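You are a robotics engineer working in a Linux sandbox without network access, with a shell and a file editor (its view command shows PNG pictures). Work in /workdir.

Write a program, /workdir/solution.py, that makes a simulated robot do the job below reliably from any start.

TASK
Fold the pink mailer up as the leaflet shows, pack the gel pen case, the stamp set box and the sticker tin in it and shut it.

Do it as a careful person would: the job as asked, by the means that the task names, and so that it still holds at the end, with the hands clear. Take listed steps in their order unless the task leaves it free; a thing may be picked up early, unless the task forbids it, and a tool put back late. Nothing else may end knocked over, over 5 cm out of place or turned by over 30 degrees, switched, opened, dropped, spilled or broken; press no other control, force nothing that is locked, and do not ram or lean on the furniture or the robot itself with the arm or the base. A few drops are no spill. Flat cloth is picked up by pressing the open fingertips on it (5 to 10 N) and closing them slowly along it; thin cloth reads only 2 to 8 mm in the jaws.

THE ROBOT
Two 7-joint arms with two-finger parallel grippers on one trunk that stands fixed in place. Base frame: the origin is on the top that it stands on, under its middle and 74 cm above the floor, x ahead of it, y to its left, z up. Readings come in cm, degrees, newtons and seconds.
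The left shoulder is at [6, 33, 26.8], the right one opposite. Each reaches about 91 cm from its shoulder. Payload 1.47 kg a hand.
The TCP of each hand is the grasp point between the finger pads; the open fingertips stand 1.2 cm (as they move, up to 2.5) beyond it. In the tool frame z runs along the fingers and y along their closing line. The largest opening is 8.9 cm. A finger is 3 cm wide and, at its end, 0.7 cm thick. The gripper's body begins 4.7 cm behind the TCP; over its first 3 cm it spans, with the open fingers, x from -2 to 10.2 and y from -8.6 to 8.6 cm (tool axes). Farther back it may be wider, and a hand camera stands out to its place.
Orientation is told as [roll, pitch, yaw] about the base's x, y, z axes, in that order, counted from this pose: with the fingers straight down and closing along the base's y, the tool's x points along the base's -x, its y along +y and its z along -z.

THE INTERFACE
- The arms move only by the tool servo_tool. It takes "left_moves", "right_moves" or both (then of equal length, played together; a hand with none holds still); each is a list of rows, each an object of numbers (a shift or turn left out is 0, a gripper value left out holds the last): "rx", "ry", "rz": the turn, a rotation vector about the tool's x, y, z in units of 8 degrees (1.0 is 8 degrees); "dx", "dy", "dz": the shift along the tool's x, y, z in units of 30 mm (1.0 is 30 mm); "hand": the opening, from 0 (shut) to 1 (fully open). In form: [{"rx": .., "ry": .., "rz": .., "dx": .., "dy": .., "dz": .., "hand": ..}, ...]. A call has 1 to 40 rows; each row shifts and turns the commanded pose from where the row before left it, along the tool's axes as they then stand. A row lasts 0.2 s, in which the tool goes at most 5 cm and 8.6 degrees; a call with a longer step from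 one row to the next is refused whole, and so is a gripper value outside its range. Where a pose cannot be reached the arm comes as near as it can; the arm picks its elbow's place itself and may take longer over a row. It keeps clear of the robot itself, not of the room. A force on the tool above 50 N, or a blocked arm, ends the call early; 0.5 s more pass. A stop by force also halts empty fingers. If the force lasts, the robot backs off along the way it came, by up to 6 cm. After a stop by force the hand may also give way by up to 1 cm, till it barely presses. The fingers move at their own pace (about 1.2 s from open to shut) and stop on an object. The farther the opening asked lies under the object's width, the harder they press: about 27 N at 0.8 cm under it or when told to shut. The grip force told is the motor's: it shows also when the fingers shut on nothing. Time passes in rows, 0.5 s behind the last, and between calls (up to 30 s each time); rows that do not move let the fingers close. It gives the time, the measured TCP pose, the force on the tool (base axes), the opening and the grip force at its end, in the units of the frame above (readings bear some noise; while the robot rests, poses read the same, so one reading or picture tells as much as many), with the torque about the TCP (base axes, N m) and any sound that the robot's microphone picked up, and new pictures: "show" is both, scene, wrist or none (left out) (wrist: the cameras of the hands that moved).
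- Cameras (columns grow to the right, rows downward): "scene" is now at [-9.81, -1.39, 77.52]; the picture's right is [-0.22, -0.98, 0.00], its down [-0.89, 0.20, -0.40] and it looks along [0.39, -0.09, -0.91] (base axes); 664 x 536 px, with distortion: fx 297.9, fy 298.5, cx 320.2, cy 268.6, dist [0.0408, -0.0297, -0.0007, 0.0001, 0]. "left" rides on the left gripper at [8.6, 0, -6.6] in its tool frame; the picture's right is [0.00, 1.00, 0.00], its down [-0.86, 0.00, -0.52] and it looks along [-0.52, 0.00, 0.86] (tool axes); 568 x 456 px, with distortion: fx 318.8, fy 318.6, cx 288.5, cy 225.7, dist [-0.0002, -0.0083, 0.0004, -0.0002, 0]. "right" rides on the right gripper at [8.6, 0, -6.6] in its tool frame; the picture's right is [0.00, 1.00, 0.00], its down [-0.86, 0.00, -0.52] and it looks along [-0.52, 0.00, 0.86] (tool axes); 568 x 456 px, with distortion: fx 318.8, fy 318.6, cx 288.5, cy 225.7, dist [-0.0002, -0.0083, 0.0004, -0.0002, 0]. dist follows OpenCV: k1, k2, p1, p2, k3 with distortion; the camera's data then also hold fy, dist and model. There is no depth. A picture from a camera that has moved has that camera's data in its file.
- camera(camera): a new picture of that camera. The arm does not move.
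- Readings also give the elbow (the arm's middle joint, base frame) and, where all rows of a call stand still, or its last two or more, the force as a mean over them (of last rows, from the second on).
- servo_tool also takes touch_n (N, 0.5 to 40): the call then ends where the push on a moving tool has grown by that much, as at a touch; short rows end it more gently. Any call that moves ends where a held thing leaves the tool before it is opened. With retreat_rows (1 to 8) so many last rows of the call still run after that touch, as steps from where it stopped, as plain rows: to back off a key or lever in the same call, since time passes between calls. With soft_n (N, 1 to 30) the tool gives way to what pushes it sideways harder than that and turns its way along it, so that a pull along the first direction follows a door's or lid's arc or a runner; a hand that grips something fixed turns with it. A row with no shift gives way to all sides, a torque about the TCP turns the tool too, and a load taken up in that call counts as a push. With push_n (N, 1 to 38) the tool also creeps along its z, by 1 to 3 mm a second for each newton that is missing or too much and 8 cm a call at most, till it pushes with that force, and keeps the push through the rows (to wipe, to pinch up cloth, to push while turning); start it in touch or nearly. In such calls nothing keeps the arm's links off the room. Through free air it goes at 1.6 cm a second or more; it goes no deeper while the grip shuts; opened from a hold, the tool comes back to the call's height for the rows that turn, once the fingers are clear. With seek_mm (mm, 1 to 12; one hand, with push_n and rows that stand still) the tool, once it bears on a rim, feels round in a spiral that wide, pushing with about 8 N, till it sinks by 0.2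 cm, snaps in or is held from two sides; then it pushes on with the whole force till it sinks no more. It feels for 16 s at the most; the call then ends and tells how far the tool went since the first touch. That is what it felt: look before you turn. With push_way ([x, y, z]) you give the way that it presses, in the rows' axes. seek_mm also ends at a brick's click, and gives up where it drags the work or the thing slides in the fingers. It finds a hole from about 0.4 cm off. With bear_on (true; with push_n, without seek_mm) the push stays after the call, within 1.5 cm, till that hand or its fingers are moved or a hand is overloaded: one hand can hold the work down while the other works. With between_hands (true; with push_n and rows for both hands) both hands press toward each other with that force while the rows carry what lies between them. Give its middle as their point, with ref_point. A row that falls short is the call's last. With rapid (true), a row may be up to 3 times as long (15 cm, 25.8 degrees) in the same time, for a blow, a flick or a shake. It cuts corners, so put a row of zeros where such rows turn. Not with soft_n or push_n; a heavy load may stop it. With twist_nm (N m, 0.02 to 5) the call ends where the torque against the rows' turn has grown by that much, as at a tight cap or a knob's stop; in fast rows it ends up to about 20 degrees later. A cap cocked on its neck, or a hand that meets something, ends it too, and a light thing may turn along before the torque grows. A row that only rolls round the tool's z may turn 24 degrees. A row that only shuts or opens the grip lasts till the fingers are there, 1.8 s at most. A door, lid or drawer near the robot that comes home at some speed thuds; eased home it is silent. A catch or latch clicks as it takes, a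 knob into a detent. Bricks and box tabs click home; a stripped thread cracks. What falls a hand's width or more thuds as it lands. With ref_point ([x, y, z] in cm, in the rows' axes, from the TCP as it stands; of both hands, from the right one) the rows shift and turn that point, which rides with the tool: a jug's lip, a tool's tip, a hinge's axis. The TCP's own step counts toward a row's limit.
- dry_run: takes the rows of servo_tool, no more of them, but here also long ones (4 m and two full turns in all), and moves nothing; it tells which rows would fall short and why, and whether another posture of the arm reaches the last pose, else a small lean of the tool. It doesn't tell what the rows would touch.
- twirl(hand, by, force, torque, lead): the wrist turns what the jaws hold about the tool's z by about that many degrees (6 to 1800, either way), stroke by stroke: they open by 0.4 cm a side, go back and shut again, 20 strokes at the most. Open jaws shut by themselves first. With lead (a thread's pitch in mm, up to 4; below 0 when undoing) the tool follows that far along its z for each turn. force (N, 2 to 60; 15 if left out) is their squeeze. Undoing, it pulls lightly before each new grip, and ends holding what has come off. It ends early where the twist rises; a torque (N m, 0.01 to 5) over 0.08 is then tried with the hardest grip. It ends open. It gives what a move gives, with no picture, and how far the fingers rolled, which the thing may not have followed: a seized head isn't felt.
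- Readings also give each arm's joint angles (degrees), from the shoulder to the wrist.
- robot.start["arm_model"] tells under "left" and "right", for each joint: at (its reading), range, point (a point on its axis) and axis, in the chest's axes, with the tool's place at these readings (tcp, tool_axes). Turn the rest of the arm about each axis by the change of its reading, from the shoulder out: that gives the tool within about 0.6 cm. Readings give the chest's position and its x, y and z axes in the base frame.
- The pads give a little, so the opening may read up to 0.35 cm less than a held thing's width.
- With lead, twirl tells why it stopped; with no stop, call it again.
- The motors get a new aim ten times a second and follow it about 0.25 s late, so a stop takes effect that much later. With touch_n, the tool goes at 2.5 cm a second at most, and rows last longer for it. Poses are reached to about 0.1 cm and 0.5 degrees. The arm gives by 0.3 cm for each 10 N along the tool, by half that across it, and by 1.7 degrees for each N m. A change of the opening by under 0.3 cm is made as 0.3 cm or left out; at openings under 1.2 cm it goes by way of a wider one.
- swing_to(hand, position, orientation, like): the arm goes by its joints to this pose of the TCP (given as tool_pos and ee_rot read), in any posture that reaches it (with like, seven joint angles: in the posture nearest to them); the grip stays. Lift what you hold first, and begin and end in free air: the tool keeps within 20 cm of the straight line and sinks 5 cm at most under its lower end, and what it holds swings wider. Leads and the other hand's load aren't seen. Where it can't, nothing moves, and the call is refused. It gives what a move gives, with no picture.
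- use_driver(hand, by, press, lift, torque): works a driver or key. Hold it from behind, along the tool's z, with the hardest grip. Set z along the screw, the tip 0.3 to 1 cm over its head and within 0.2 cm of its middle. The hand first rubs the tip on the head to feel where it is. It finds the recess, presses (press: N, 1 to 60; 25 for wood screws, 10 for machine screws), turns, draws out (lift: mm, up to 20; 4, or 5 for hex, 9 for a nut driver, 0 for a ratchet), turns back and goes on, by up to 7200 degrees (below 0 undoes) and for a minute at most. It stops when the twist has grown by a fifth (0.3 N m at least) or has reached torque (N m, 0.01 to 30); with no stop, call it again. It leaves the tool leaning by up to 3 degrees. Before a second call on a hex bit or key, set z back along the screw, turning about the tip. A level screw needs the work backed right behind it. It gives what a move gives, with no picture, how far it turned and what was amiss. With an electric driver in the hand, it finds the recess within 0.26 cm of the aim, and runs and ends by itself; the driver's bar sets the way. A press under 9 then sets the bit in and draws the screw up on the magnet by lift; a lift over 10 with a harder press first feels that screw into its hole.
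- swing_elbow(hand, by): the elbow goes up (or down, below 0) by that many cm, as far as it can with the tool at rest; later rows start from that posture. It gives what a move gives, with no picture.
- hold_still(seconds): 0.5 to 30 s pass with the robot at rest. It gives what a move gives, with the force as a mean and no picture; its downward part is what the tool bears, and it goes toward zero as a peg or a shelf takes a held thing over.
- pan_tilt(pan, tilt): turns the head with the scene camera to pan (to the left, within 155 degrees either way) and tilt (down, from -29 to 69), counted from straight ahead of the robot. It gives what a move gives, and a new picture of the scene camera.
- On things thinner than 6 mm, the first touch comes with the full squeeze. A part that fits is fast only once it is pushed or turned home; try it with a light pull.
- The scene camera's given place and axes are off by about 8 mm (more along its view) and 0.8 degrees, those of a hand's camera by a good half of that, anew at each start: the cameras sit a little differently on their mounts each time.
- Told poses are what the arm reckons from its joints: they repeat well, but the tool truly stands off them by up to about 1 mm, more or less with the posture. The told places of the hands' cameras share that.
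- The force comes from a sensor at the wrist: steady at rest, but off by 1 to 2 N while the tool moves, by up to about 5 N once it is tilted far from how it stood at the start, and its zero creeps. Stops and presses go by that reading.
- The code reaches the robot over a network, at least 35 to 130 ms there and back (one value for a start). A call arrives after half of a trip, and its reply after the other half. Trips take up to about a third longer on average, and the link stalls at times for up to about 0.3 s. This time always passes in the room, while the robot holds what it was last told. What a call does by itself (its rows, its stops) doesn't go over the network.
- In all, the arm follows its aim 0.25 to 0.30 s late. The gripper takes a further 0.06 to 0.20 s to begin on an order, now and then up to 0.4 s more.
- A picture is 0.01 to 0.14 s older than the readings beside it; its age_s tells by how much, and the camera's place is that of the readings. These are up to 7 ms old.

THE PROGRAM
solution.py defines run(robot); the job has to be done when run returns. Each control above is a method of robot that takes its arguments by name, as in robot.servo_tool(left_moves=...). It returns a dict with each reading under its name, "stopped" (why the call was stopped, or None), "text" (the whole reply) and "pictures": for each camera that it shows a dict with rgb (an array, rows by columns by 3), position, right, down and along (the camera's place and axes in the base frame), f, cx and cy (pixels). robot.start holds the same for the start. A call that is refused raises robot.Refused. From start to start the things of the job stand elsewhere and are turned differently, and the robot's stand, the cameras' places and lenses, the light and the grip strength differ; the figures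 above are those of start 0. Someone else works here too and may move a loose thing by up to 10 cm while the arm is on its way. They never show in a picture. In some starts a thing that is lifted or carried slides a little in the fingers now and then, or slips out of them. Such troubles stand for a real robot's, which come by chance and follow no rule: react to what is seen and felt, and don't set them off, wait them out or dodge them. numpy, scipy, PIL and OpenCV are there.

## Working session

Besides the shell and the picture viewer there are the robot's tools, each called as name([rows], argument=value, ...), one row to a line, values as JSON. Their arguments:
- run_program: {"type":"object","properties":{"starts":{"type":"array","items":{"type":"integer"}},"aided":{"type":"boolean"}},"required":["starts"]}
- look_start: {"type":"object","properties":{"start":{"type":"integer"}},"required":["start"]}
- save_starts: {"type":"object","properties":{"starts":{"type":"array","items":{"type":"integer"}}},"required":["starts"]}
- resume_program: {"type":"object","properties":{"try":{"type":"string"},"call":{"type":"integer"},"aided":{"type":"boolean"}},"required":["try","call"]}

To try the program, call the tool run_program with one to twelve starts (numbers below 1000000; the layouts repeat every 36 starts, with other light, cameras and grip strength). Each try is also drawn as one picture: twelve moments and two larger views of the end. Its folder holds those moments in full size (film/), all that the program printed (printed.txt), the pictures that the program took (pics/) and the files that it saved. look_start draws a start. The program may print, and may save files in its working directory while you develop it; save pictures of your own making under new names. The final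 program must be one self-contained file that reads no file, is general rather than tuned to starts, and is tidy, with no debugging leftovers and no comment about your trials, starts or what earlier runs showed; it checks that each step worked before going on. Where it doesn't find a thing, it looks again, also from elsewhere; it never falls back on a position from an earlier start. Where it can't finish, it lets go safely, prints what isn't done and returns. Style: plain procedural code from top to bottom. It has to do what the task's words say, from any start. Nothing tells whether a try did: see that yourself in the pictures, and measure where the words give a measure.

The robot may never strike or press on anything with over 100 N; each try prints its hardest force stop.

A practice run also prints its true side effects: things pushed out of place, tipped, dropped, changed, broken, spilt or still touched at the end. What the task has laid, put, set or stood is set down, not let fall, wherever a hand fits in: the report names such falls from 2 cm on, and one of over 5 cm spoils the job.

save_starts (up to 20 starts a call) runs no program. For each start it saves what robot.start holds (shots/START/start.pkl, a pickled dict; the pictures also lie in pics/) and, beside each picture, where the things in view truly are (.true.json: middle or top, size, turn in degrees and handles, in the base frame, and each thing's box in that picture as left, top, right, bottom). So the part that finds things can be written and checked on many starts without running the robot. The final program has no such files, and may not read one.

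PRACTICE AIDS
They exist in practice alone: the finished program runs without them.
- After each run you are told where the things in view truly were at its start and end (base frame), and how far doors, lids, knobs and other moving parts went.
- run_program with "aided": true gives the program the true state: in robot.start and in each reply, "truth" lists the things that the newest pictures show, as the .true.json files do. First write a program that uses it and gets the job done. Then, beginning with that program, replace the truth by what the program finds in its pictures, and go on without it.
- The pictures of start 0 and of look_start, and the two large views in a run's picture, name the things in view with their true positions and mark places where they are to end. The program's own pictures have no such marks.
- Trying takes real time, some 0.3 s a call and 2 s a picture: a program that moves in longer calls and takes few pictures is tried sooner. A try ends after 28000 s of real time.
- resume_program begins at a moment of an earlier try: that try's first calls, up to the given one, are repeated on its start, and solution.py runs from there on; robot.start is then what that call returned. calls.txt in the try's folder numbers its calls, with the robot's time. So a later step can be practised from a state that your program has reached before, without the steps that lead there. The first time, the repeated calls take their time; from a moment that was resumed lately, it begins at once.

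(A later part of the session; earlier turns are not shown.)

```bash
cd /workdir/src; cat a_core.py b_arm.py
```

```text
"""Folds the pink mailer, packs the gel pen case, the stamp set box and the sticker tin in it and shuts it."""
import re

import numpy as np
import cv2
from scipy import ndimage
from scipy.spatial.transform import Rotation

# Lengths are in cm, angles in degrees, forces in newtons. A pose is a 4 x 4 matrix.
HANDS = ('left', 'right')
SIDE = {'left': 1, 'right': -1}
OTHER = {'left': 'right', 'right': 'left'}
X, Y, Z = np.eye(3)
FULL = 8.88
TOOL_DOWN = np.diag([-1.0, 1.0, -1.0])
STATE = {}


class Trouble(Exception):
    """A step has failed and cannot be made good."""


# ---------------------------------------------------------------- geometry

def sin(a):
    return np.sin(np.radians(a))


def cos(a):
    return np.cos(np.radians(a))


def unit(v):
    return np.asarray(v, float) / np.linalg.norm(v)


def turn(axis, angle):
    return Rotation.from_rotvec(np.radians(angle) * np.asarray(axis, float)).as_matrix()


def pose(position, axes=np.eye(3)):
    T = np.eye(4)
    T[:3, :3] = axes
    T[:3, 3] = position
    return T


def shift(x=0.0, y=0.0, z=0.0):
    return pose([x, y, z])


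def about(point, axis, angle):
    """The turn about an axis through a point."""
    R = turn(axis, angle)
    return pose(np.asarray(point, float) - R @ point, R)


def flat_pose(x, y, yaw, z=0.0):
    return pose([x, y, z], turn(Z, yaw))


def yaw_of(T):
    return np.degrees(np.arctan2(T[1, 0], T[0, 0]))


def apply(T, points):
    return np.asarray(points, float) @ T[:3, :3].T + T[:3, 3]


def carried(frames, points):
    """Points as they lie in each of many frames."""
    return np.einsum('nij,kj->nki', frames[:, :3, :3], np.asarray(points, float)) + frames[:, None, :3, 3]


def inverse(T):
    return pose(-T[:3, :3].T @ T[:3, 3], T[:3, :3].T)


def tool_axes(wrist_side, camera_side):
    """Tool axes with the wrist and the camera towards the given sides of the fingertips."""
    z = -unit(wrist_side)
    x = unit(camera_side - z * np.dot(camera_side, z))
    return np.column_stack([x, np.cross(z, x), z])


def tip_length(width):
    """How far the fingertips stand beyond the TCP at this opening."""
    return np.sqrt(5.5 ** 2 - (width / 2 - 0.9) ** 2) - 3.0


def fingers_at(point, axes, width=0.0, spot=(0.0, 0.0)):
    """The waypoint (pose, opening) that puts a spot (tool x, y) of the fingertips' plane on a point."""
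    return pose(np.asarray(point, float) - axes @ [spot[0], spot[1], tip_length(width)], axes), width


def placed(T, waypoints):
    return [(T @ P, width) for P, width in waypoints]


# ---------------------------------------------------------------- moving

def measured(hand):
    reply = STATE['reply']
    axes = Rotation.from_euler('xyz', reply[hand + '_ee_rot'], degrees=True).as_matrix() @ TOOL_DOWN
    return pose(reply[hand + '_tool_pos'], axes)


def force(hand):
    return np.array(STATE['reply'][hand + '_wrist_force'], float)


def opening(hand):
    return STATE['reply'][hand + '_gripper_width']


def joints(hand):
    return np.array(STATE['reply'][hand + '_joint angles'], float)


def aim(hand):
    """The waypoint that the hand was last told."""
    return STATE['aim'][hand]


def take_measured_aim(hand):
    STATE['aim'][hand] = measured(hand), STATE['aim'][hand][1]


def split_into_rows(ways, step, swivel):
    """Waypoints for every row, per hand, from the hands' aims along their ways."""
    last = {hand: aim(hand) for hand in ways}
    rows = {hand: [] for hand in ways}
    for targets in zip(*ways.values()):
        legs = {}
        for hand, (T, width) in zip(ways, targets):
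            start = last[hand][0]
            legs[hand] = T[:3, 3] - start[:3, 3], Rotation.from_matrix(start[:3, :3].T @ T[:3, :3]).as_rotvec(), width
        count = int(max(max(1, np.ceil(np.linalg.norm(d) / step - 1e-6), np.ceil(np.degrees(np.linalg.norm(r)) / swivel - 1e-6))
                        for d, r, _ in legs.values()))
        for hand, (d, r, width) in legs.items():
            start, start_width = last[hand]
            for k in np.arange(1, count + 1) / count:
                axes = start[:3, :3] @ Rotation.from_rotvec(k * r).as_matrix()
                rows[hand].append((pose(start[:3, 3] + k * d, axes), start_width + k * (width - start_width)))
            last[hand] = rows[hand][-1]
    return rows


def row_between(a, b):
    step = inverse(a[0]) @ b[0]
    values = np.r_[step[:3, 3] / 3.0, Rotation.from_matrix(step[:3, :3]).as_rotvec(degrees=True) / 8.0]
    row = dict(zip(('dx', 'dy', 'dz', 'rx', 'ry', 'rz'), map(float, values)))
    if abs(a[1] - b[1]) > 1e-6:
        row['hand'] = float(np.clip(b[1] / FULL, 0, 1))
    return row


def take_reply(reply):
    STATE['reply'] = reply
    STATE['clicks'] += sum(line.count('click') for line in reply['text'].splitlines() if line.startswith('heard'))
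    return reply


def move_hands(ways, step=3.0, swivel=8.0, carrying=False, resumes=3, **options):
    """Takes one or both hands along their waypoints. Tells whether they got to the end."""
    rows = split_into_rows(ways, step, swivel)
    count = len(next(iter(rows.values())))
    for first in range(0, count, 40):
        moves = {}
        for hand in rows:
            part = [aim(hand)] + rows[hand][first:first + 40]
            moves[hand + '_moves'] = [row_between(a, b) for a, b in zip(part, part[1:])]
            STATE['aim'][hand] = part[-1]
        reply = take_reply(STATE['robot'].servo_tool(**moves, **options))
        if reply['stopped']:
            note('stopped:', reply['stopped'])
            # A stop drops the aims of both hands. One for card that parts from the fingers does no harm.
            row = re.search(r'row (\d+)', reply['stopped'])
            at = min(first + (int(row.group(1)) if row else 40), count) - 1
            rest = {hand: rows.get(hand, [aim(hand)] * count)[at:] for hand in HANDS}
            for hand in HANDS:
                STATE['aim'][hand] = measured(hand), rest[hand][0][1]
            if carrying or not resumes or 'left the tool' not in reply['stopped']:
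                return False
            return move_hands(rest, step, swivel, resumes=resumes - 1, **options)
        short = [hand for hand in rows if pose_gap(measured(hand), aim(hand)[0]) > 2.5 + 0.1 * np.linalg.norm(force(hand))]
        for hand in short:
            note('short:', hand, round(pose_gap(measured(hand), aim(hand)[0]), 1), joints(hand), [l for l in reply['text'].splitlines() if not l.startswith(('left_', 'right_', 'chest', 'head', 'time', 'truth'))])
            take_measured_aim(hand)
        if short:
            return False
    return True


def pose_gap(A, B):
    """The distance between two poses, a degree counting as 0.2 cm."""
    step = inverse(A) @ B
    return np.linalg.norm(step[:3, 3]) + 0.2 * np.degrees(Rotation.from_matrix(step[:3, :3]).magnitude())


def move(hand, way, step=3.0, swivel=8.0, **options):
    return move_hands({hand: way}, step, swivel, **options)


def nudge(hand, offset, step=3.0, **options):
    T, width = aim(hand)
    return move(hand, [(pose(offset) @ T, width)], step, **options)


def grip(hand, width):
    """Opens or shuts the fingers and gives the opening that they reach."""
    STATE['aim'][hand] = aim(hand)[0], width
    if take_reply(STATE['robot'].servo_tool(**{hand + '_moves': [{'hand': float(width / FULL)}, {'dx': 0.0}]}))['stopped']:
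        note('grip stopped', STATE['reply']['stopped'])
        aims = {h: [aim(h)] * 4 for h in HANDS}
        for h in HANDS:
            take_measured_aim(h)
        move_hands(aims)
    return opening(hand)


def wait(seconds):
    take_reply(STATE['robot'].hold_still(seconds=float(seconds)))


def lag(hand):
    """How far a hand stands above the pose that it was told."""
    return measured(hand)[2, 3] - aim(hand)[0][2, 3]


def press_down(hand, push, give=0.0):
    """Lowers a hand that hovers just over something until it bears on it with this force, or as nearly as the arm's give allows.
    It may yield (cm for each newton) to what pushes it sideways."""
    zero = force(hand)
    nudge(hand, -0.7 * Z, 0.35)
    for _ in range(9):
        felt = force(hand) - zero
        down, aside = np.clip(min((push - felt[2]) / 30, 3.1 - lag(hand)), 0, 0.6), give * felt[:2]
        if down < push / 200 and np.linalg.norm(aside) < 0.12:
            break
        nudge(hand, [*aside, -down], 0.3)
    return force(hand)[2] - zero[2] > 0.6 * push


# ---------------------------------------------------------------- the arms' reach

SHORTEST, UPRIGHT_SHORTEST, LONGEST = 14.5, 11.5, 62.0


def load_arms(start):
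    chest = pose(start['chest position'], np.array(start['chest axes']).T)
    STATE['arms'] = {}
    for hand in HANDS:
        model = start['arm_model'][hand]
        axes = np.array([unit(a) for a in model['axis']]) @ chest[:3, :3].T
        cross = np.array([np.cross(np.eye(3), a) for a in axes])
        tool = chest @ pose(model['tcp'], Rotation.from_matrix(np.array(model['tool_axes']).T).as_matrix())
        STATE['arms'][hand] = dict(at=np.array(model['at']), range=np.array(model['range']), axes=axes, cross=cross,
                                   cross2=cross @ cross, points=apply(chest, model['point']), tool=tool)


def forward(hand, angles):
    """The tool's pose and the joints' points and axes at these joint angles."""
    arm = STATE['arms'][hand]
    change = np.radians(angles - arm['at'])[:, None, None]
    turns = np.eye(3) + np.sin(change) * arm['cross'] + (1 - np.cos(change)) * arm['cross2']
    R, p, points, axes = np.eye(3), np.zeros(3), np.empty((7, 3)), np.empty((7, 3))
    for i in range(7):
        points[i], axes[i] = R @ arm['points'][i] + p, R @ arm['axes'][i]
        R = R @ turns[i]
        p = points[i] - R @ arm['points'][i]
    return pose(p, R) @ arm['tool'], points, axes


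def solve_joints(hand, T, angles, rounds=40, settle=0):
    """Joint angles near the given ones that reach a pose, or None. The first `settle` rounds also ease the posture."""
    low, high = (STATE['arms'][hand]['range'] + [4, -4]).T
    for k in range(rounds):
        now, points, axes = forward(hand, angles)
        error = np.r_[T[:3, 3] - now[:3, 3], 25 * cv2.Rodrigues(T[:3, :3] @ now[:3, :3].T)[0].ravel()]
        size = np.linalg.norm(error)
        if size < 0.1 and k >= settle:
            return angles
        J = np.vstack([np.cross(axes, now[:3, 3] - points).T, 25 * axes.T])
        J_inv = J.T @ np.linalg.inv(J @ J.T + 2.0 * np.eye(6))
        change = J_inv @ error * min(1, 12 / (size + 1e-9))
        if k < settle:
            ease = -0.3 * ((2 * angles - low - high) / (high - low)) ** 5 - np.radians(angles) * [0, 0, 0.1, 0, 0.03, 0, 0]
            change += ease - J_inv @ (J @ ease)
        angles = np.clip(angles + np.degrees(change), low, high)
    return None


def strain(hand, angles):
    low, high = STATE['arms'][hand]['range'].T
    return np.sum(((2 * angles - low - high) / (high - low)) ** 6) + np.radians(angles) ** 2 @ [0, 0, 0.3, 0, 0.05, 0, 0]


def posture_for(hand, T):
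    """Easy joint angles for a pose, or None."""
    arm = STATE['arms'][hand]
    wrist = apply(T, [0, 0, -25]) - arm['points'][0]
    bearing = np.degrees(np.arctan2(wrist[1], wrist[0])) * np.sign(arm['axes'][0][2])
    found = []
    for twist, bend in ((0, 70), (70, 70), (-70, 70), (0, -20)):
        for roll in (-100, 100):
            found.append(solve_joints(hand, T, np.array([bearing, 10, 0, 90, twist, bend, roll], float), 60, 35))
    return min((angles for angles in found if angles is not None), key=lambda angles: strain(hand, angles), default=None)


def swing(hand, waypoint):
    """Goes by the joints to a waypoint in free air, in an easy posture."""
    T, width = waypoint
    angles = posture_for(hand, T)
    if angles is None:
        note('no posture', hand, T[:3, 3])
        return False
    orientation = Rotation.from_matrix(T[:3, :3] @ TOOL_DOWN).as_euler('xyz', degrees=True)
    try:
        take_reply(STATE['robot'].swing_to(hand=hand, position=T[:3, 3].tolist(), orientation=orientation.tolist(), like=angles.tolist()))
    except STATE['robot'].Refused as why:
        note('swing refused', hand, why)
        return False
    if STATE['reply']['stopped'] or pose_gap(measured(hand), T) > 1.0:
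        note('swing stopped', STATE['reply']['stopped'])
        take_measured_aim(hand)
        return False
    STATE['aim'][hand] = T, aim(hand)[1]
    return True


def untwist(hand):
    """Where a free arm has wound itself into a strained posture, swings it into an easy one, high over the table."""
    here, now = aim(hand), strain(hand, joints(hand))
    if now < 0.7:
        return
    above = eased(hand, (shift(z=max(40 - here[0][2, 3], 0)) @ here[0], here[1]))
    angles = posture_for(hand, above[0])
    if angles is not None and strain(hand, angles) < now - 0.45:
        note('untwist', hand, joints(hand).round(), angles.round())
        move(hand, [above], 4.5)
        swing(hand, above)
        move(hand, [here], 4.5)


def shoulder(hand):
    return STATE['arms'][hand]['points'][0]


def stretch(hand, T):
    """How far the middle of the wrist is from the shoulder, for one pose of the tool or for many."""
    z = T[..., :3, 2]
    line = T[..., :3, 3] - 26.9 * z - shoulder(hand)
    along = np.sum(line * z, axis=-1)
    return np.hypot(along, np.linalg.norm(line - along[..., None] * z, axis=-1) - 7.6)


def wrist_roll(hand, T):
    """How far the camera's side is turned from the way that the arm points."""
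    out = T[..., :2, 3] - 26.9 * T[..., :2, 2] - shoulder(hand)[:2]
    return (np.degrees(np.arctan2(T[..., 1, 0], T[..., 0, 0]) - np.arctan2(out[..., 1], out[..., 0])) + 180) % 360 - 180


def eased(hand, waypoint):
    """The waypoint, with the wrist leaning towards the shoulder as far as the arm's length asks."""
    T, width = waypoint
    tips = apply(T, [0, 0, tip_length(width)])
    for _ in range(90):
        if stretch(hand, T) <= LONGEST:
            break
        T = about(tips, unit(np.cross(shoulder(hand) - tips, T[:3, 2])), 0.5) @ T
    return T, width


def polar(hand, T, roll):
    """A pose as seen from the shoulder: bearing, distance, height, the camera's roll (near the given one) and the lean."""
    x, y, z = T[:3, 3] - shoulder(hand) * [1, 1, 0]
    bearing = np.degrees(np.arctan2(y, x))
    axis = np.cross(-Z, T[:3, 2])
    lean = axis / np.sinc(np.arccos(np.clip(-T[2, 2], -1, 1)) / np.pi)
    heading = yaw_of(Rotation.from_rotvec(-lean).as_matrix() @ T[:3, :3])
    return np.array([bearing, np.hypot(x, y), z, roll + (heading - bearing - roll + 180) % 360 - 180, *lean[:2]])


def round_shoulder(hand, start, end, height=0.0):
    """A way between two waypoints that goes round the shoulder, no lower than a height."""
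    roll = wrist_roll(hand, start[0])
    if abs(roll) > 120 and pose_gap(start[0], measured(hand)) < 3:
        roll = SIDE[hand] * joints(hand)[6]
    ends = np.array([polar(hand, start[0], roll), polar(hand, end[0], wrist_roll(hand, end[0]))])
    ends[:, 2] = np.maximum(ends[:, 2], height)
    count = 2 + int(np.max(np.abs(ends[1] - ends[0])[:4] / [12, 12, 12, 30]))
    way = []
    for bearing, distance, z, roll, *lean in np.linspace(*ends, count):
        axes = Rotation.from_rotvec([*lean, 0]).as_matrix() @ turn(Z, bearing + roll + 180) @ TOOL_DOWN
        way.append(eased(hand, (pose(shoulder(hand) * [1, 1, 0] + [distance * cos(bearing), distance * sin(bearing), z], axes), end[1])))
    return way + [end] if pose_gap(way[-1][0], end[0]) > 0.1 else way


def travel(hand, waypoint, height=0.0, step=4.5, carrying=False):
    """Takes a hand through free air to a waypoint, no lower than a height on the way."""
    way = round_shoulder(hand, aim(hand), waypoint, height)
    if move(hand, way, step, 8.4, carrying=carrying):
        return True
    above = max(way[-2:], key=lambda w: w[0][2, 3]) if height else waypoint
    return not STATE['reply']['stopped'] and swing(hand, above) and move(hand, [waypoint], step, carrying=carrying)


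def hand_balls(width):
    """Balls (middle in the tool's frame, radius) that cover a hand and its wrist."""
    tip = tip_length(width)
    fingers = [(x, s * (width / 2 + y), tip - z, r) for s in (1, -1)
               for x, y, z, r in ((0.8, 0.3, 0.7, 1.0), (-0.8, 0.3, 0.7, 1.0), (0, 0.6, 2.2, 1.7), (0, 1.0, 4.2, 1.8), (0, 2.6, 6.3, 2.0))]
    return np.array(fingers + [(0, 0, -6.5, 2.8), (0, 4.5, -7.5, 2.4), (0, -4.5, -7.5, 2.4), (8.8, 0, -6.8, 3.0), (6, 0, -10, 3.0),
                               (-3.5, 0, -10.6, 3.0), (0, 0, -11.5, 5.0), (0, 0, -17, 4.8), (0, 0, -22, 4.8), (0, 0, -27, 5.2)])


def robot_balls(hand):
    """Balls in the base frame that cover an arm as it stands."""
    balls = hand_balls(opening(hand))
    _, points, _ = forward(hand, joints(hand))
    chain = [points[0] * [1, 1, 0], points[0], points[3], points[5], points[6]]
    links = [np.r_[p, 6.5] for a, b in zip(chain, chain[1:]) for p in np.linspace(a, b, 8)]
    return np.vstack([np.c_[apply(measured(hand), balls[:, :3]), balls[:, 3]], links])
```

```bash
cd /workdir/src; cat c_blank.py d_sight.py
```

```text
# ---------------------------------------------------------------- the mailer
# Its frame lies on the table under the middle of its floor: x to the front wall, y to the left.

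CARD = 0.3
HALF_DEPTH, HALF_WIDTH, WALL = 5.75, 9.58, 6.65
EAR_HINGE, WING_HINGE, LID_HINGE, TUCK_HINGE = 9.25, 8.42, -12.49, -23.65


def both_halves(half):
    return half + [(x, -y) for x, y in half[::-1]]


def list_panels():
    """Per panel, as the blank lies flat: its parent, a point of its crease, the way it extends and its outline."""
    panels = {
        'floor': (None, None, None, both_halves([(5.75, 9.58), (-5.75, 9.58)])),
        'front': ('floor', (5.75, 0), (1, 0), both_halves([(12.4, 9.25), (5.75, 9.25)])),
        'back': ('floor', (-5.75, 0), (-1, 0), both_halves([(-5.75, 9.25), (LID_HINGE, 9.25)])),
        'lid': ('back', (LID_HINGE, 0), (-1, 0), both_halves([(LID_HINGE, 8.42), (TUCK_HINGE, 8.42)])),
        'tuck': ('lid', (TUCK_HINGE, 0), (-1, 0), both_halves([(TUCK_HINGE, 8.0), (-27.7, 8.0), (-29.15, 7.4), (-29.78, 6.0)]))}
    ear = [(6.03, 9.25), (12.2, 9.25), (12.2, 11.7), (10.7, 14.55), (6.03, 14.55)]
    for hand, s in SIDE.items():
        for name, parent, crease, outline in (
                ('front ear', 'front', EAR_HINGE, ear),
                ('back ear', 'back', EAR_HINGE, [(-x, y) for x, y in ear]),
                ('outer', 'floor', 9.58, [(5.9, 9.58), (5.9, 16.28), (-5.9, 16.28), (-5.9, 9.58)]),
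                ('top', hand + ' outer', 16.28, [(5.45, 16.28), (5.45, 16.97), (-5.45, 16.97), (-5.45, 16.28)]),
                ('inner', hand + ' top', 16.97, [(5.45, 16.97), (5.2, 23.45), (-5.2, 23.45), (-5.45, 16.97)]),
                ('wing', 'lid', WING_HINGE, [(-12.7, 8.42), (-13.35, 10.3), (-15.0, 12.5), (-17.6, 14.22), (-20.95, 14.22), (-23.0, 8.42)])):
            panels[hand + ' ' + name] = parent, (0, s * crease), (0, s), [(x, s * y) for x, y in outline]
    return panels


PANELS = list_panels()


def panel_poses(folds):
    """Where each panel has gone from the flat blank, given the creases' angles."""
    poses = {}
    for name, (parent, crease, way, _) in PANELS.items():
        if parent is None:
            poses[name] = np.eye(4)
        elif folds.get(name):
            poses[name] = poses[parent] @ about([*crease, CARD / 2], np.cross([*way, 0], Z), folds[name])
        else:
            poses[name] = poses[parent]
    return poses


# ---------------------------------------------------------------- seeing

POST = np.array([(-7, 0, z, 5.0) for z in range(0, 45, 4)])
MOUNT_DOUBT = np.array([0.4, 0.4, 0.7, 0.45, 0.45, 0.45])


def take_picture(hand):
    picture = dict(STATE['robot'].camera(camera=hand)['pictures'][hand], hand=hand)
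    picture['balls'] = np.vstack([robot_balls(h) for h in HANDS] + [POST])
    return prepared(picture)


def prepared(picture):
    """The picture with its tints (red and blue against green), its pinkness and the part that the robot leaves free."""
    rgb = cv2.GaussianBlur(picture['rgb'].astype(np.float32), (0, 0), 0.7)
    logs = np.log(rgb + 10)
    red, blue = logs[..., 0] - logs[..., 1], logs[..., 2] - logs[..., 1]
    faded = np.interp(rgb[..., 1], [155, 200], [1, 2.5]).astype(np.float32)
    pink = np.clip(faded * np.minimum(red + blue, 2 * (red - blue)), 0, 0.6) * np.clip((rgb[..., 0] - 30) / 35, 0, 1)
    free = np.ones(pink.shape, np.uint8)
    balls = picture['balls']
    depths = apply(inverse(camera_pose(picture)), balls[:, :3])[:, 2]
    for pixel, radius, depth in zip(project(picture, balls[:, :3]), balls[:, 3], depths):
        if depth > 2 * radius:
            cv2.circle(free, tuple(int(c) for c in pixel), int(picture['f'] * radius / depth), 0, -1)
    return dict(picture, red=red, blue=blue, light=rgb.mean(-1), pink=pink, free=free.astype(np.float32))


def camera_pose(picture, mount=None):
    """The camera's pose: as told, and corrected for the way it sits on its mount."""
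    mount = STATE['mount'][picture['hand']] if mount is None else mount
    told = pose(picture['position'], np.column_stack([picture['right'], picture['down'], picture['along']]))
    return told @ pose(mount[:3], Rotation.from_rotvec(mount[3:], degrees=True).as_matrix())


def project(picture, points, mount=None):
    p = apply(inverse(camera_pose(picture, mount)), points)
    x, y = np.moveaxis(p[..., :2] / np.maximum(p[..., 2:], 0.5), -1, 0)
    k1, k2, p1, p2, k3 = picture['dist']
    r2 = np.minimum(x * x + y * y, 2.0)
    gain = 1 + r2 * (k1 + r2 * (k2 + r2 * k3))
    near = r2 < 2.0
    return np.stack([picture['cx'] + picture['f'] * (x * gain + near * (2 * p1 * x * y + p2 * (r2 + 2 * x * x))),
                     picture['cy'] + picture['fy'] * (y * gain + near * (2 * p2 * x * y + p1 * (r2 + 2 * y * y)))], -1)


def sample(image, pixels):
    pixels = np.clip(pixels, -100, 2000).astype(np.float32)
    return cv2.remap(image, pixels[..., 0], pixels[..., 1], cv2.INTER_LINEAR)


def plane(corner, size, cell, z):
    """The points of a level grid; rows run along x and columns along y."""
    x, y = np.meshgrid(*[c + np.arange(0, s, cell) for c, s in zip(corner, size)], indexing='ij')
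    return np.stack([x, y, np.full_like(x, z, float)], -1)


def stencil(outlines, yaw, cell, reach):
    """A mask of outlines turned by an angle, with their origin in its middle."""
    half = int(reach / cell)
    mask = np.zeros((2 * half + 1,) * 2, np.uint8)
    for corners in outlines:
        corners = np.asarray(corners, float)[:, :2] @ turn(Z, yaw)[:2, :2].T / cell + half
        cv2.fillPoly(mask, [np.round(corners[:, ::-1] * 16).astype(np.int32)], 255, cv2.LINE_AA, 4)
    return mask.astype(np.float32) / 255


def correlate(grid, mask):
    return cv2.filter2D(grid.astype(np.float32), -1, mask, borderType=cv2.BORDER_CONSTANT)


def list_rim_points():
    """Points along the panels' edges: the panel's number, the point and one a little outside it."""
    rows = []
    for number, panel in enumerate(PANELS.values()):
        corners = np.array(panel[3], float)
        for a, b in zip(corners, np.roll(corners, -1, 0)):
            out = unit([b[1] - a[1], a[0] - b[0]])
            out *= np.sign(out @ (a + b - 2 * corners.mean(0)))
            count = int(np.linalg.norm(b - a) / 0.6)
            along = unit(b - a)
            for share in (np.arange(count) + 0.5) / max(count, 1):
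                p = a + share * (b - a)
                rows.append([number, *p, CARD / 2, *(p + 0.2 * along), CARD / 2, *(p + 0.2 * out), CARD / 2])
    rows = np.array(rows)
    return rows[:, 0].astype(int), rows[:, 1:].reshape(-1, 3, 3)


RIM_PANEL, RIM_POINTS = list_rim_points()


def rim_points(B, folds):
    poses = (B @ np.array(list(panel_poses(folds).values())))[RIM_PANEL]
    return np.einsum('nij,nkj->nki', poses[:, :3, :3], RIM_POINTS) + poses[:, None, :3, 3]


def silhouette(picture, B, folds, mount=None):
    mask = np.zeros(picture['pink'].shape, np.uint8)
    for name, T in panel_poses(folds).items():
        corners = project(picture, apply(B @ T, [(x, y, CARD / 2) for x, y in PANELS[name][3]]), mount)
        cv2.fillPoly(mask, [np.round(np.clip(corners, -2000, 2000) * 16).astype(np.int32)], 1, cv2.LINE_8, 4)
    return mask.astype(np.float32)


def outline(picture, B, folds, mount=None):
    """The rim points that lie on the model's outline in a picture: their numbers, places, normals and pixels to the cm."""
    points = rim_points(B, folds)
    at, along, out = np.moveaxis(project(picture, points, mount), 1, 0)
    normal = (along - at)[:, ::-1] * [1, -1]
    normal /= np.linalg.norm(normal, axis=1, keepdims=True) + 1e-9
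    normal *= np.sign(np.sum(normal * (out - at), 1, keepdims=True))
    scale = picture['f'] / np.linalg.norm(points[:, 0] - picture['position'], axis=1, keepdims=True)
    across = at[:, None] + normal[:, None] * (scale * [-0.5, 0.3, 0.55, 0.9])[..., None]
    inside = sample(silhouette(picture, B, folds, mount), across) > 0.5
    chosen = np.flatnonzero(inside[:, 0] & ~inside[:, 1:].any(1) & (sample(picture['free'], across).min(1) > 0.99))
    return chosen, at[chosen], normal[chosen], scale[chosen]


def match_edges(picture, B, folds, mount, reach):
    """Pairs the model's outline with pink edges up to a distance away.
    Gives the rim points' numbers, their normals, the edges' places in the picture, and how many were looked for."""
    chosen, at, normal, scale = outline(picture, B, folds, mount)
    if not len(chosen):
        return chosen, normal, at, 0
    steps = np.arange(-int(reach * scale.max()) - 4, int(reach * scale.max()) + 5)
    line = at[:, None] + normal[:, None] * steps[:, None]
    profile = sample(picture['pink'], line)
    drop = (profile[:, :-4] + profile[:, 1:-3] - profile[:, 3:-1] - profile[:, 4:]) / 2
    steps = steps[2:-2]
    worth = np.minimum(drop, 0.2 + 0.2 * drop) * (1 - 0.5 * (steps / (reach * scale + 1)) ** 2) * (sample(picture['free'], line)[:, 2:-2] > 0.99)
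    best = np.clip(np.argmax(worth, 1), 1, len(steps) - 2)
    rows = np.arange(len(best))
    before, peak, after = (drop[rows, best + k] for k in (-1, 0, 1))
    offset = steps[best] + np.clip(0.5 * (after - before) / np.maximum(2 * peak - before - after, 1e-3), -1.5, 1.5)
    good = (peak > 0.13) & (worth[rows, best] > 0.07)
    return chosen[good], normal[good], (at + normal * offset[:, None])[good], len(chosen)


def fit_mailer(pictures, B, folds, loose=(), calibrate=False, reaches=(2.0, 1.2, 0.7, 0.4, 0.3)):
    """Fits the mailer's pose, its loose creases and perhaps the cameras' mounts to the outline in pictures.
    Gives the pose, the creases' angles, the mounts and the share of the outline that agrees."""
    count = 3 + len(loose)
    doubt = np.r_[3.0, 3.0, 10.0, [15.0] * len(loose), np.tile(MOUNT_DOUBT, 2 * calibrate)]
    values = np.r_[np.zeros(count), [m for hand in HANDS for m in STATE['mount'][hand]] * calibrate]

    def model(values):
        mounts = dict(zip(HANDS, values[count:].reshape(2, 6))) if calibrate else STATE['mount']
        return B @ flat_pose(*values[:3]), dict(folds, **{n: folds.get(n, 0) + v for n, v in zip(loose, values[3:])}), mounts

    def misses(values):
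        now, angles, mounts = model(values)
        points = rim_points(now, angles)[:, 0]
        return np.concatenate([np.sum((project(p, points[chosen], mounts[p['hand']]) - edges) * normal, 1)
                               for p, (chosen, normal, edges, _) in zip(pictures, matches)])

    for reach in reaches:
        now, angles, mounts = model(values)
        matches = [match_edges(p, now, angles, mounts[p['hand']], reach) for p in pictures]
        for _ in range(3):
            miss = misses(values)
            J = np.array([misses(values + 0.01 * e) - miss for e in np.eye(len(values))]).T / 0.01
            weight = 0.4 / (1 + (miss / (4.0 * reach)) ** 2) ** 2
            values = values - np.linalg.solve(J.T * weight @ J + np.diag(doubt ** -2), J.T * weight @ miss + values / doubt ** 2)
    looked = sum(m[3] for m in matches)
    return (*model(values), np.sum(np.abs(misses(values)) < 2.0) / max(looked, 40))


def search_mailer(picture, B, folds):
    """The pose near B at which the mailer's outline best parts pink from the rest of a picture."""
    chosen = outline(picture, B, folds)[0]
    if not len(chosen):
        return B
    points = rim_points(np.eye(4), folds)[chosen]
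    frames = np.array([B @ flat_pose(x, y, yaw) for x in np.arange(-12, 13, 1.5) for y in np.arange(-12, 13, 1.5) for yaw in range(-42, 43, 7)])
    inner, outer = (sample(np.minimum(picture['pink'], 0.3), project(picture, carried(frames, points[:, 0] + k * (points[:, 2] - points[:, 0]))))
                    for k in (-5, 5))
    return frames[np.argmax(np.mean(inner - outer, 1))]


# ---------------------------------------------------------------- the map of the table

MAP_CORNER, MAP_SIZE = np.array([-20.0, -110.0]), (120, 220)
BLANK_OUTLINES = [panel[3] for panel in PANELS.values()]


def map_layers(pictures):
    """Per square centimetre of the table's plane: whether it is seen, pink, dark or of the table's colour.
    Each spot is taken from the nearest picture that is not too bright there."""
    grid = plane(MAP_CORNER - 0.25, MAP_SIZE, 0.5, 0.0)
    nearest = np.full(grid.shape[:2], np.inf)
    layers = np.zeros(grid.shape[:2] + (4,), np.float32)
    for picture in pictures:
        pixels = project(picture, grid)
        red, blue, light, pink, free = (sample(picture[name], pixels) for name in ('red', 'blue', 'light', 'pink', 'free'))
        seen = free > 0.99
        bright = np.percentile(light[seen], 90)
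        plain = seen & (light > 0.6 * bright) & (pink < 0.2)
        table = (np.hypot(red - np.median(red[plain]), 0.7 * (blue - np.median(blue[plain]))) < 0.11) & (light > 0.35 * bright)
        distance = np.where(seen, np.linalg.norm(grid - picture['position'], axis=-1) * (1 + (light > 195)), np.inf)
        layers[distance < nearest] = np.stack([seen, pink > 0.25, light < 0.3 * bright, table], -1)[distance < nearest]
        nearest = np.minimum(nearest, distance)
    return np.moveaxis(cv2.resize(layers, MAP_SIZE[::-1], interpolation=cv2.INTER_AREA), -1, 0)


def find_blank(pictures):
    """The flat blank's rough pose in the pictures, or None."""
    seen, pink, dark, table = map_layers(pictures)
    best = 0, None
    for yaw in range(-180, 180, 4):
        inner = stencil(BLANK_OUTLINES, yaw, 1.0, 35)
        around = cv2.dilate(inner, np.ones((5, 5))) - inner
        score = (correlate(pink - (seen - pink), inner) - correlate(pink, around)) / inner.sum()
        cell = np.unravel_index(np.argmax(score), score.shape)
        if score[cell] > best[0]:
            best = score[cell], flat_pose(*(MAP_CORNER + cell), yaw)
    return best[1] if best[0] > 0.4 else None


# ---------------------------------------------------------------- the things to pack

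# Their length, width and height, and their tint (red, blue) against the table.
ITEMS = {'gel pen case': ((13.5, 4.0, 1.6), (-0.75, 0.0)),
         'stamp set box': ((9.5, 4.8, 1.7), (0.0, -0.7)),
         'sticker tin': ((7.0, 4.5, 1.6), (0.1, 0.45))}
BOARD = 0.6


def oblong(length, width):
    return both_halves([(length / 2, width / 2), (-length / 2, width / 2)])


def find_item(picture, name, corner, size, cell, base=BOARD, yaws=range(0, 180, 6)):
    """Looks in a part of the table for an item's coloured rim round its white label. Gives how well it fits, and its pose."""
    (length, width, height), tint = ITEMS[name]
    pixels = project(picture, plane(corner, size, cell, base + height))
    red, blue, light, free = (sample(picture[layer], pixels) for layer in ('red', 'blue', 'light', 'free'))
    tints = np.stack([red - 0.11, blue + 0.16], -1)
    along, aside = tints @ unit(tint), np.abs(tints @ unit([-tint[1], tint[0]]))
    colour = np.clip((along - 1.5 * np.maximum(aside - 0.12, 0)) / np.linalg.norm(tint), 0, 1) * np.clip(light / 40, 0, 1) * free
    scores = []
    for yaw in yaws:
        whole, label, halo = (stencil([oblong(*s)], yaw, cell, length / 2 + 2) for s in (
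            (length, width), (0.72 * length, 0.56 * width), (length + 3, width + 3)))
        rim = (whole - label) / np.sum(whole - label)
        rest = 0.6 * label / label.sum() + 0.4 * (halo - whole) / np.sum(halo - whole)
        on_rim, off_rim = correlate(colour, rim), correlate(colour, rest)
        spread = np.sqrt(np.maximum(2 * correlate(colour ** 2, rim + rest) - (on_rim + off_rim) ** 2, 0))
        scores.append((on_rim - off_rim) / (spread + 0.12))
    scores = np.array(scores)
    k, i, j = np.unravel_index(np.argmax(scores), scores.shape)
    return scores[k, i, j], flat_pose(corner[0] + i * cell, corner[1] + j * cell, yaws[k], base)
```

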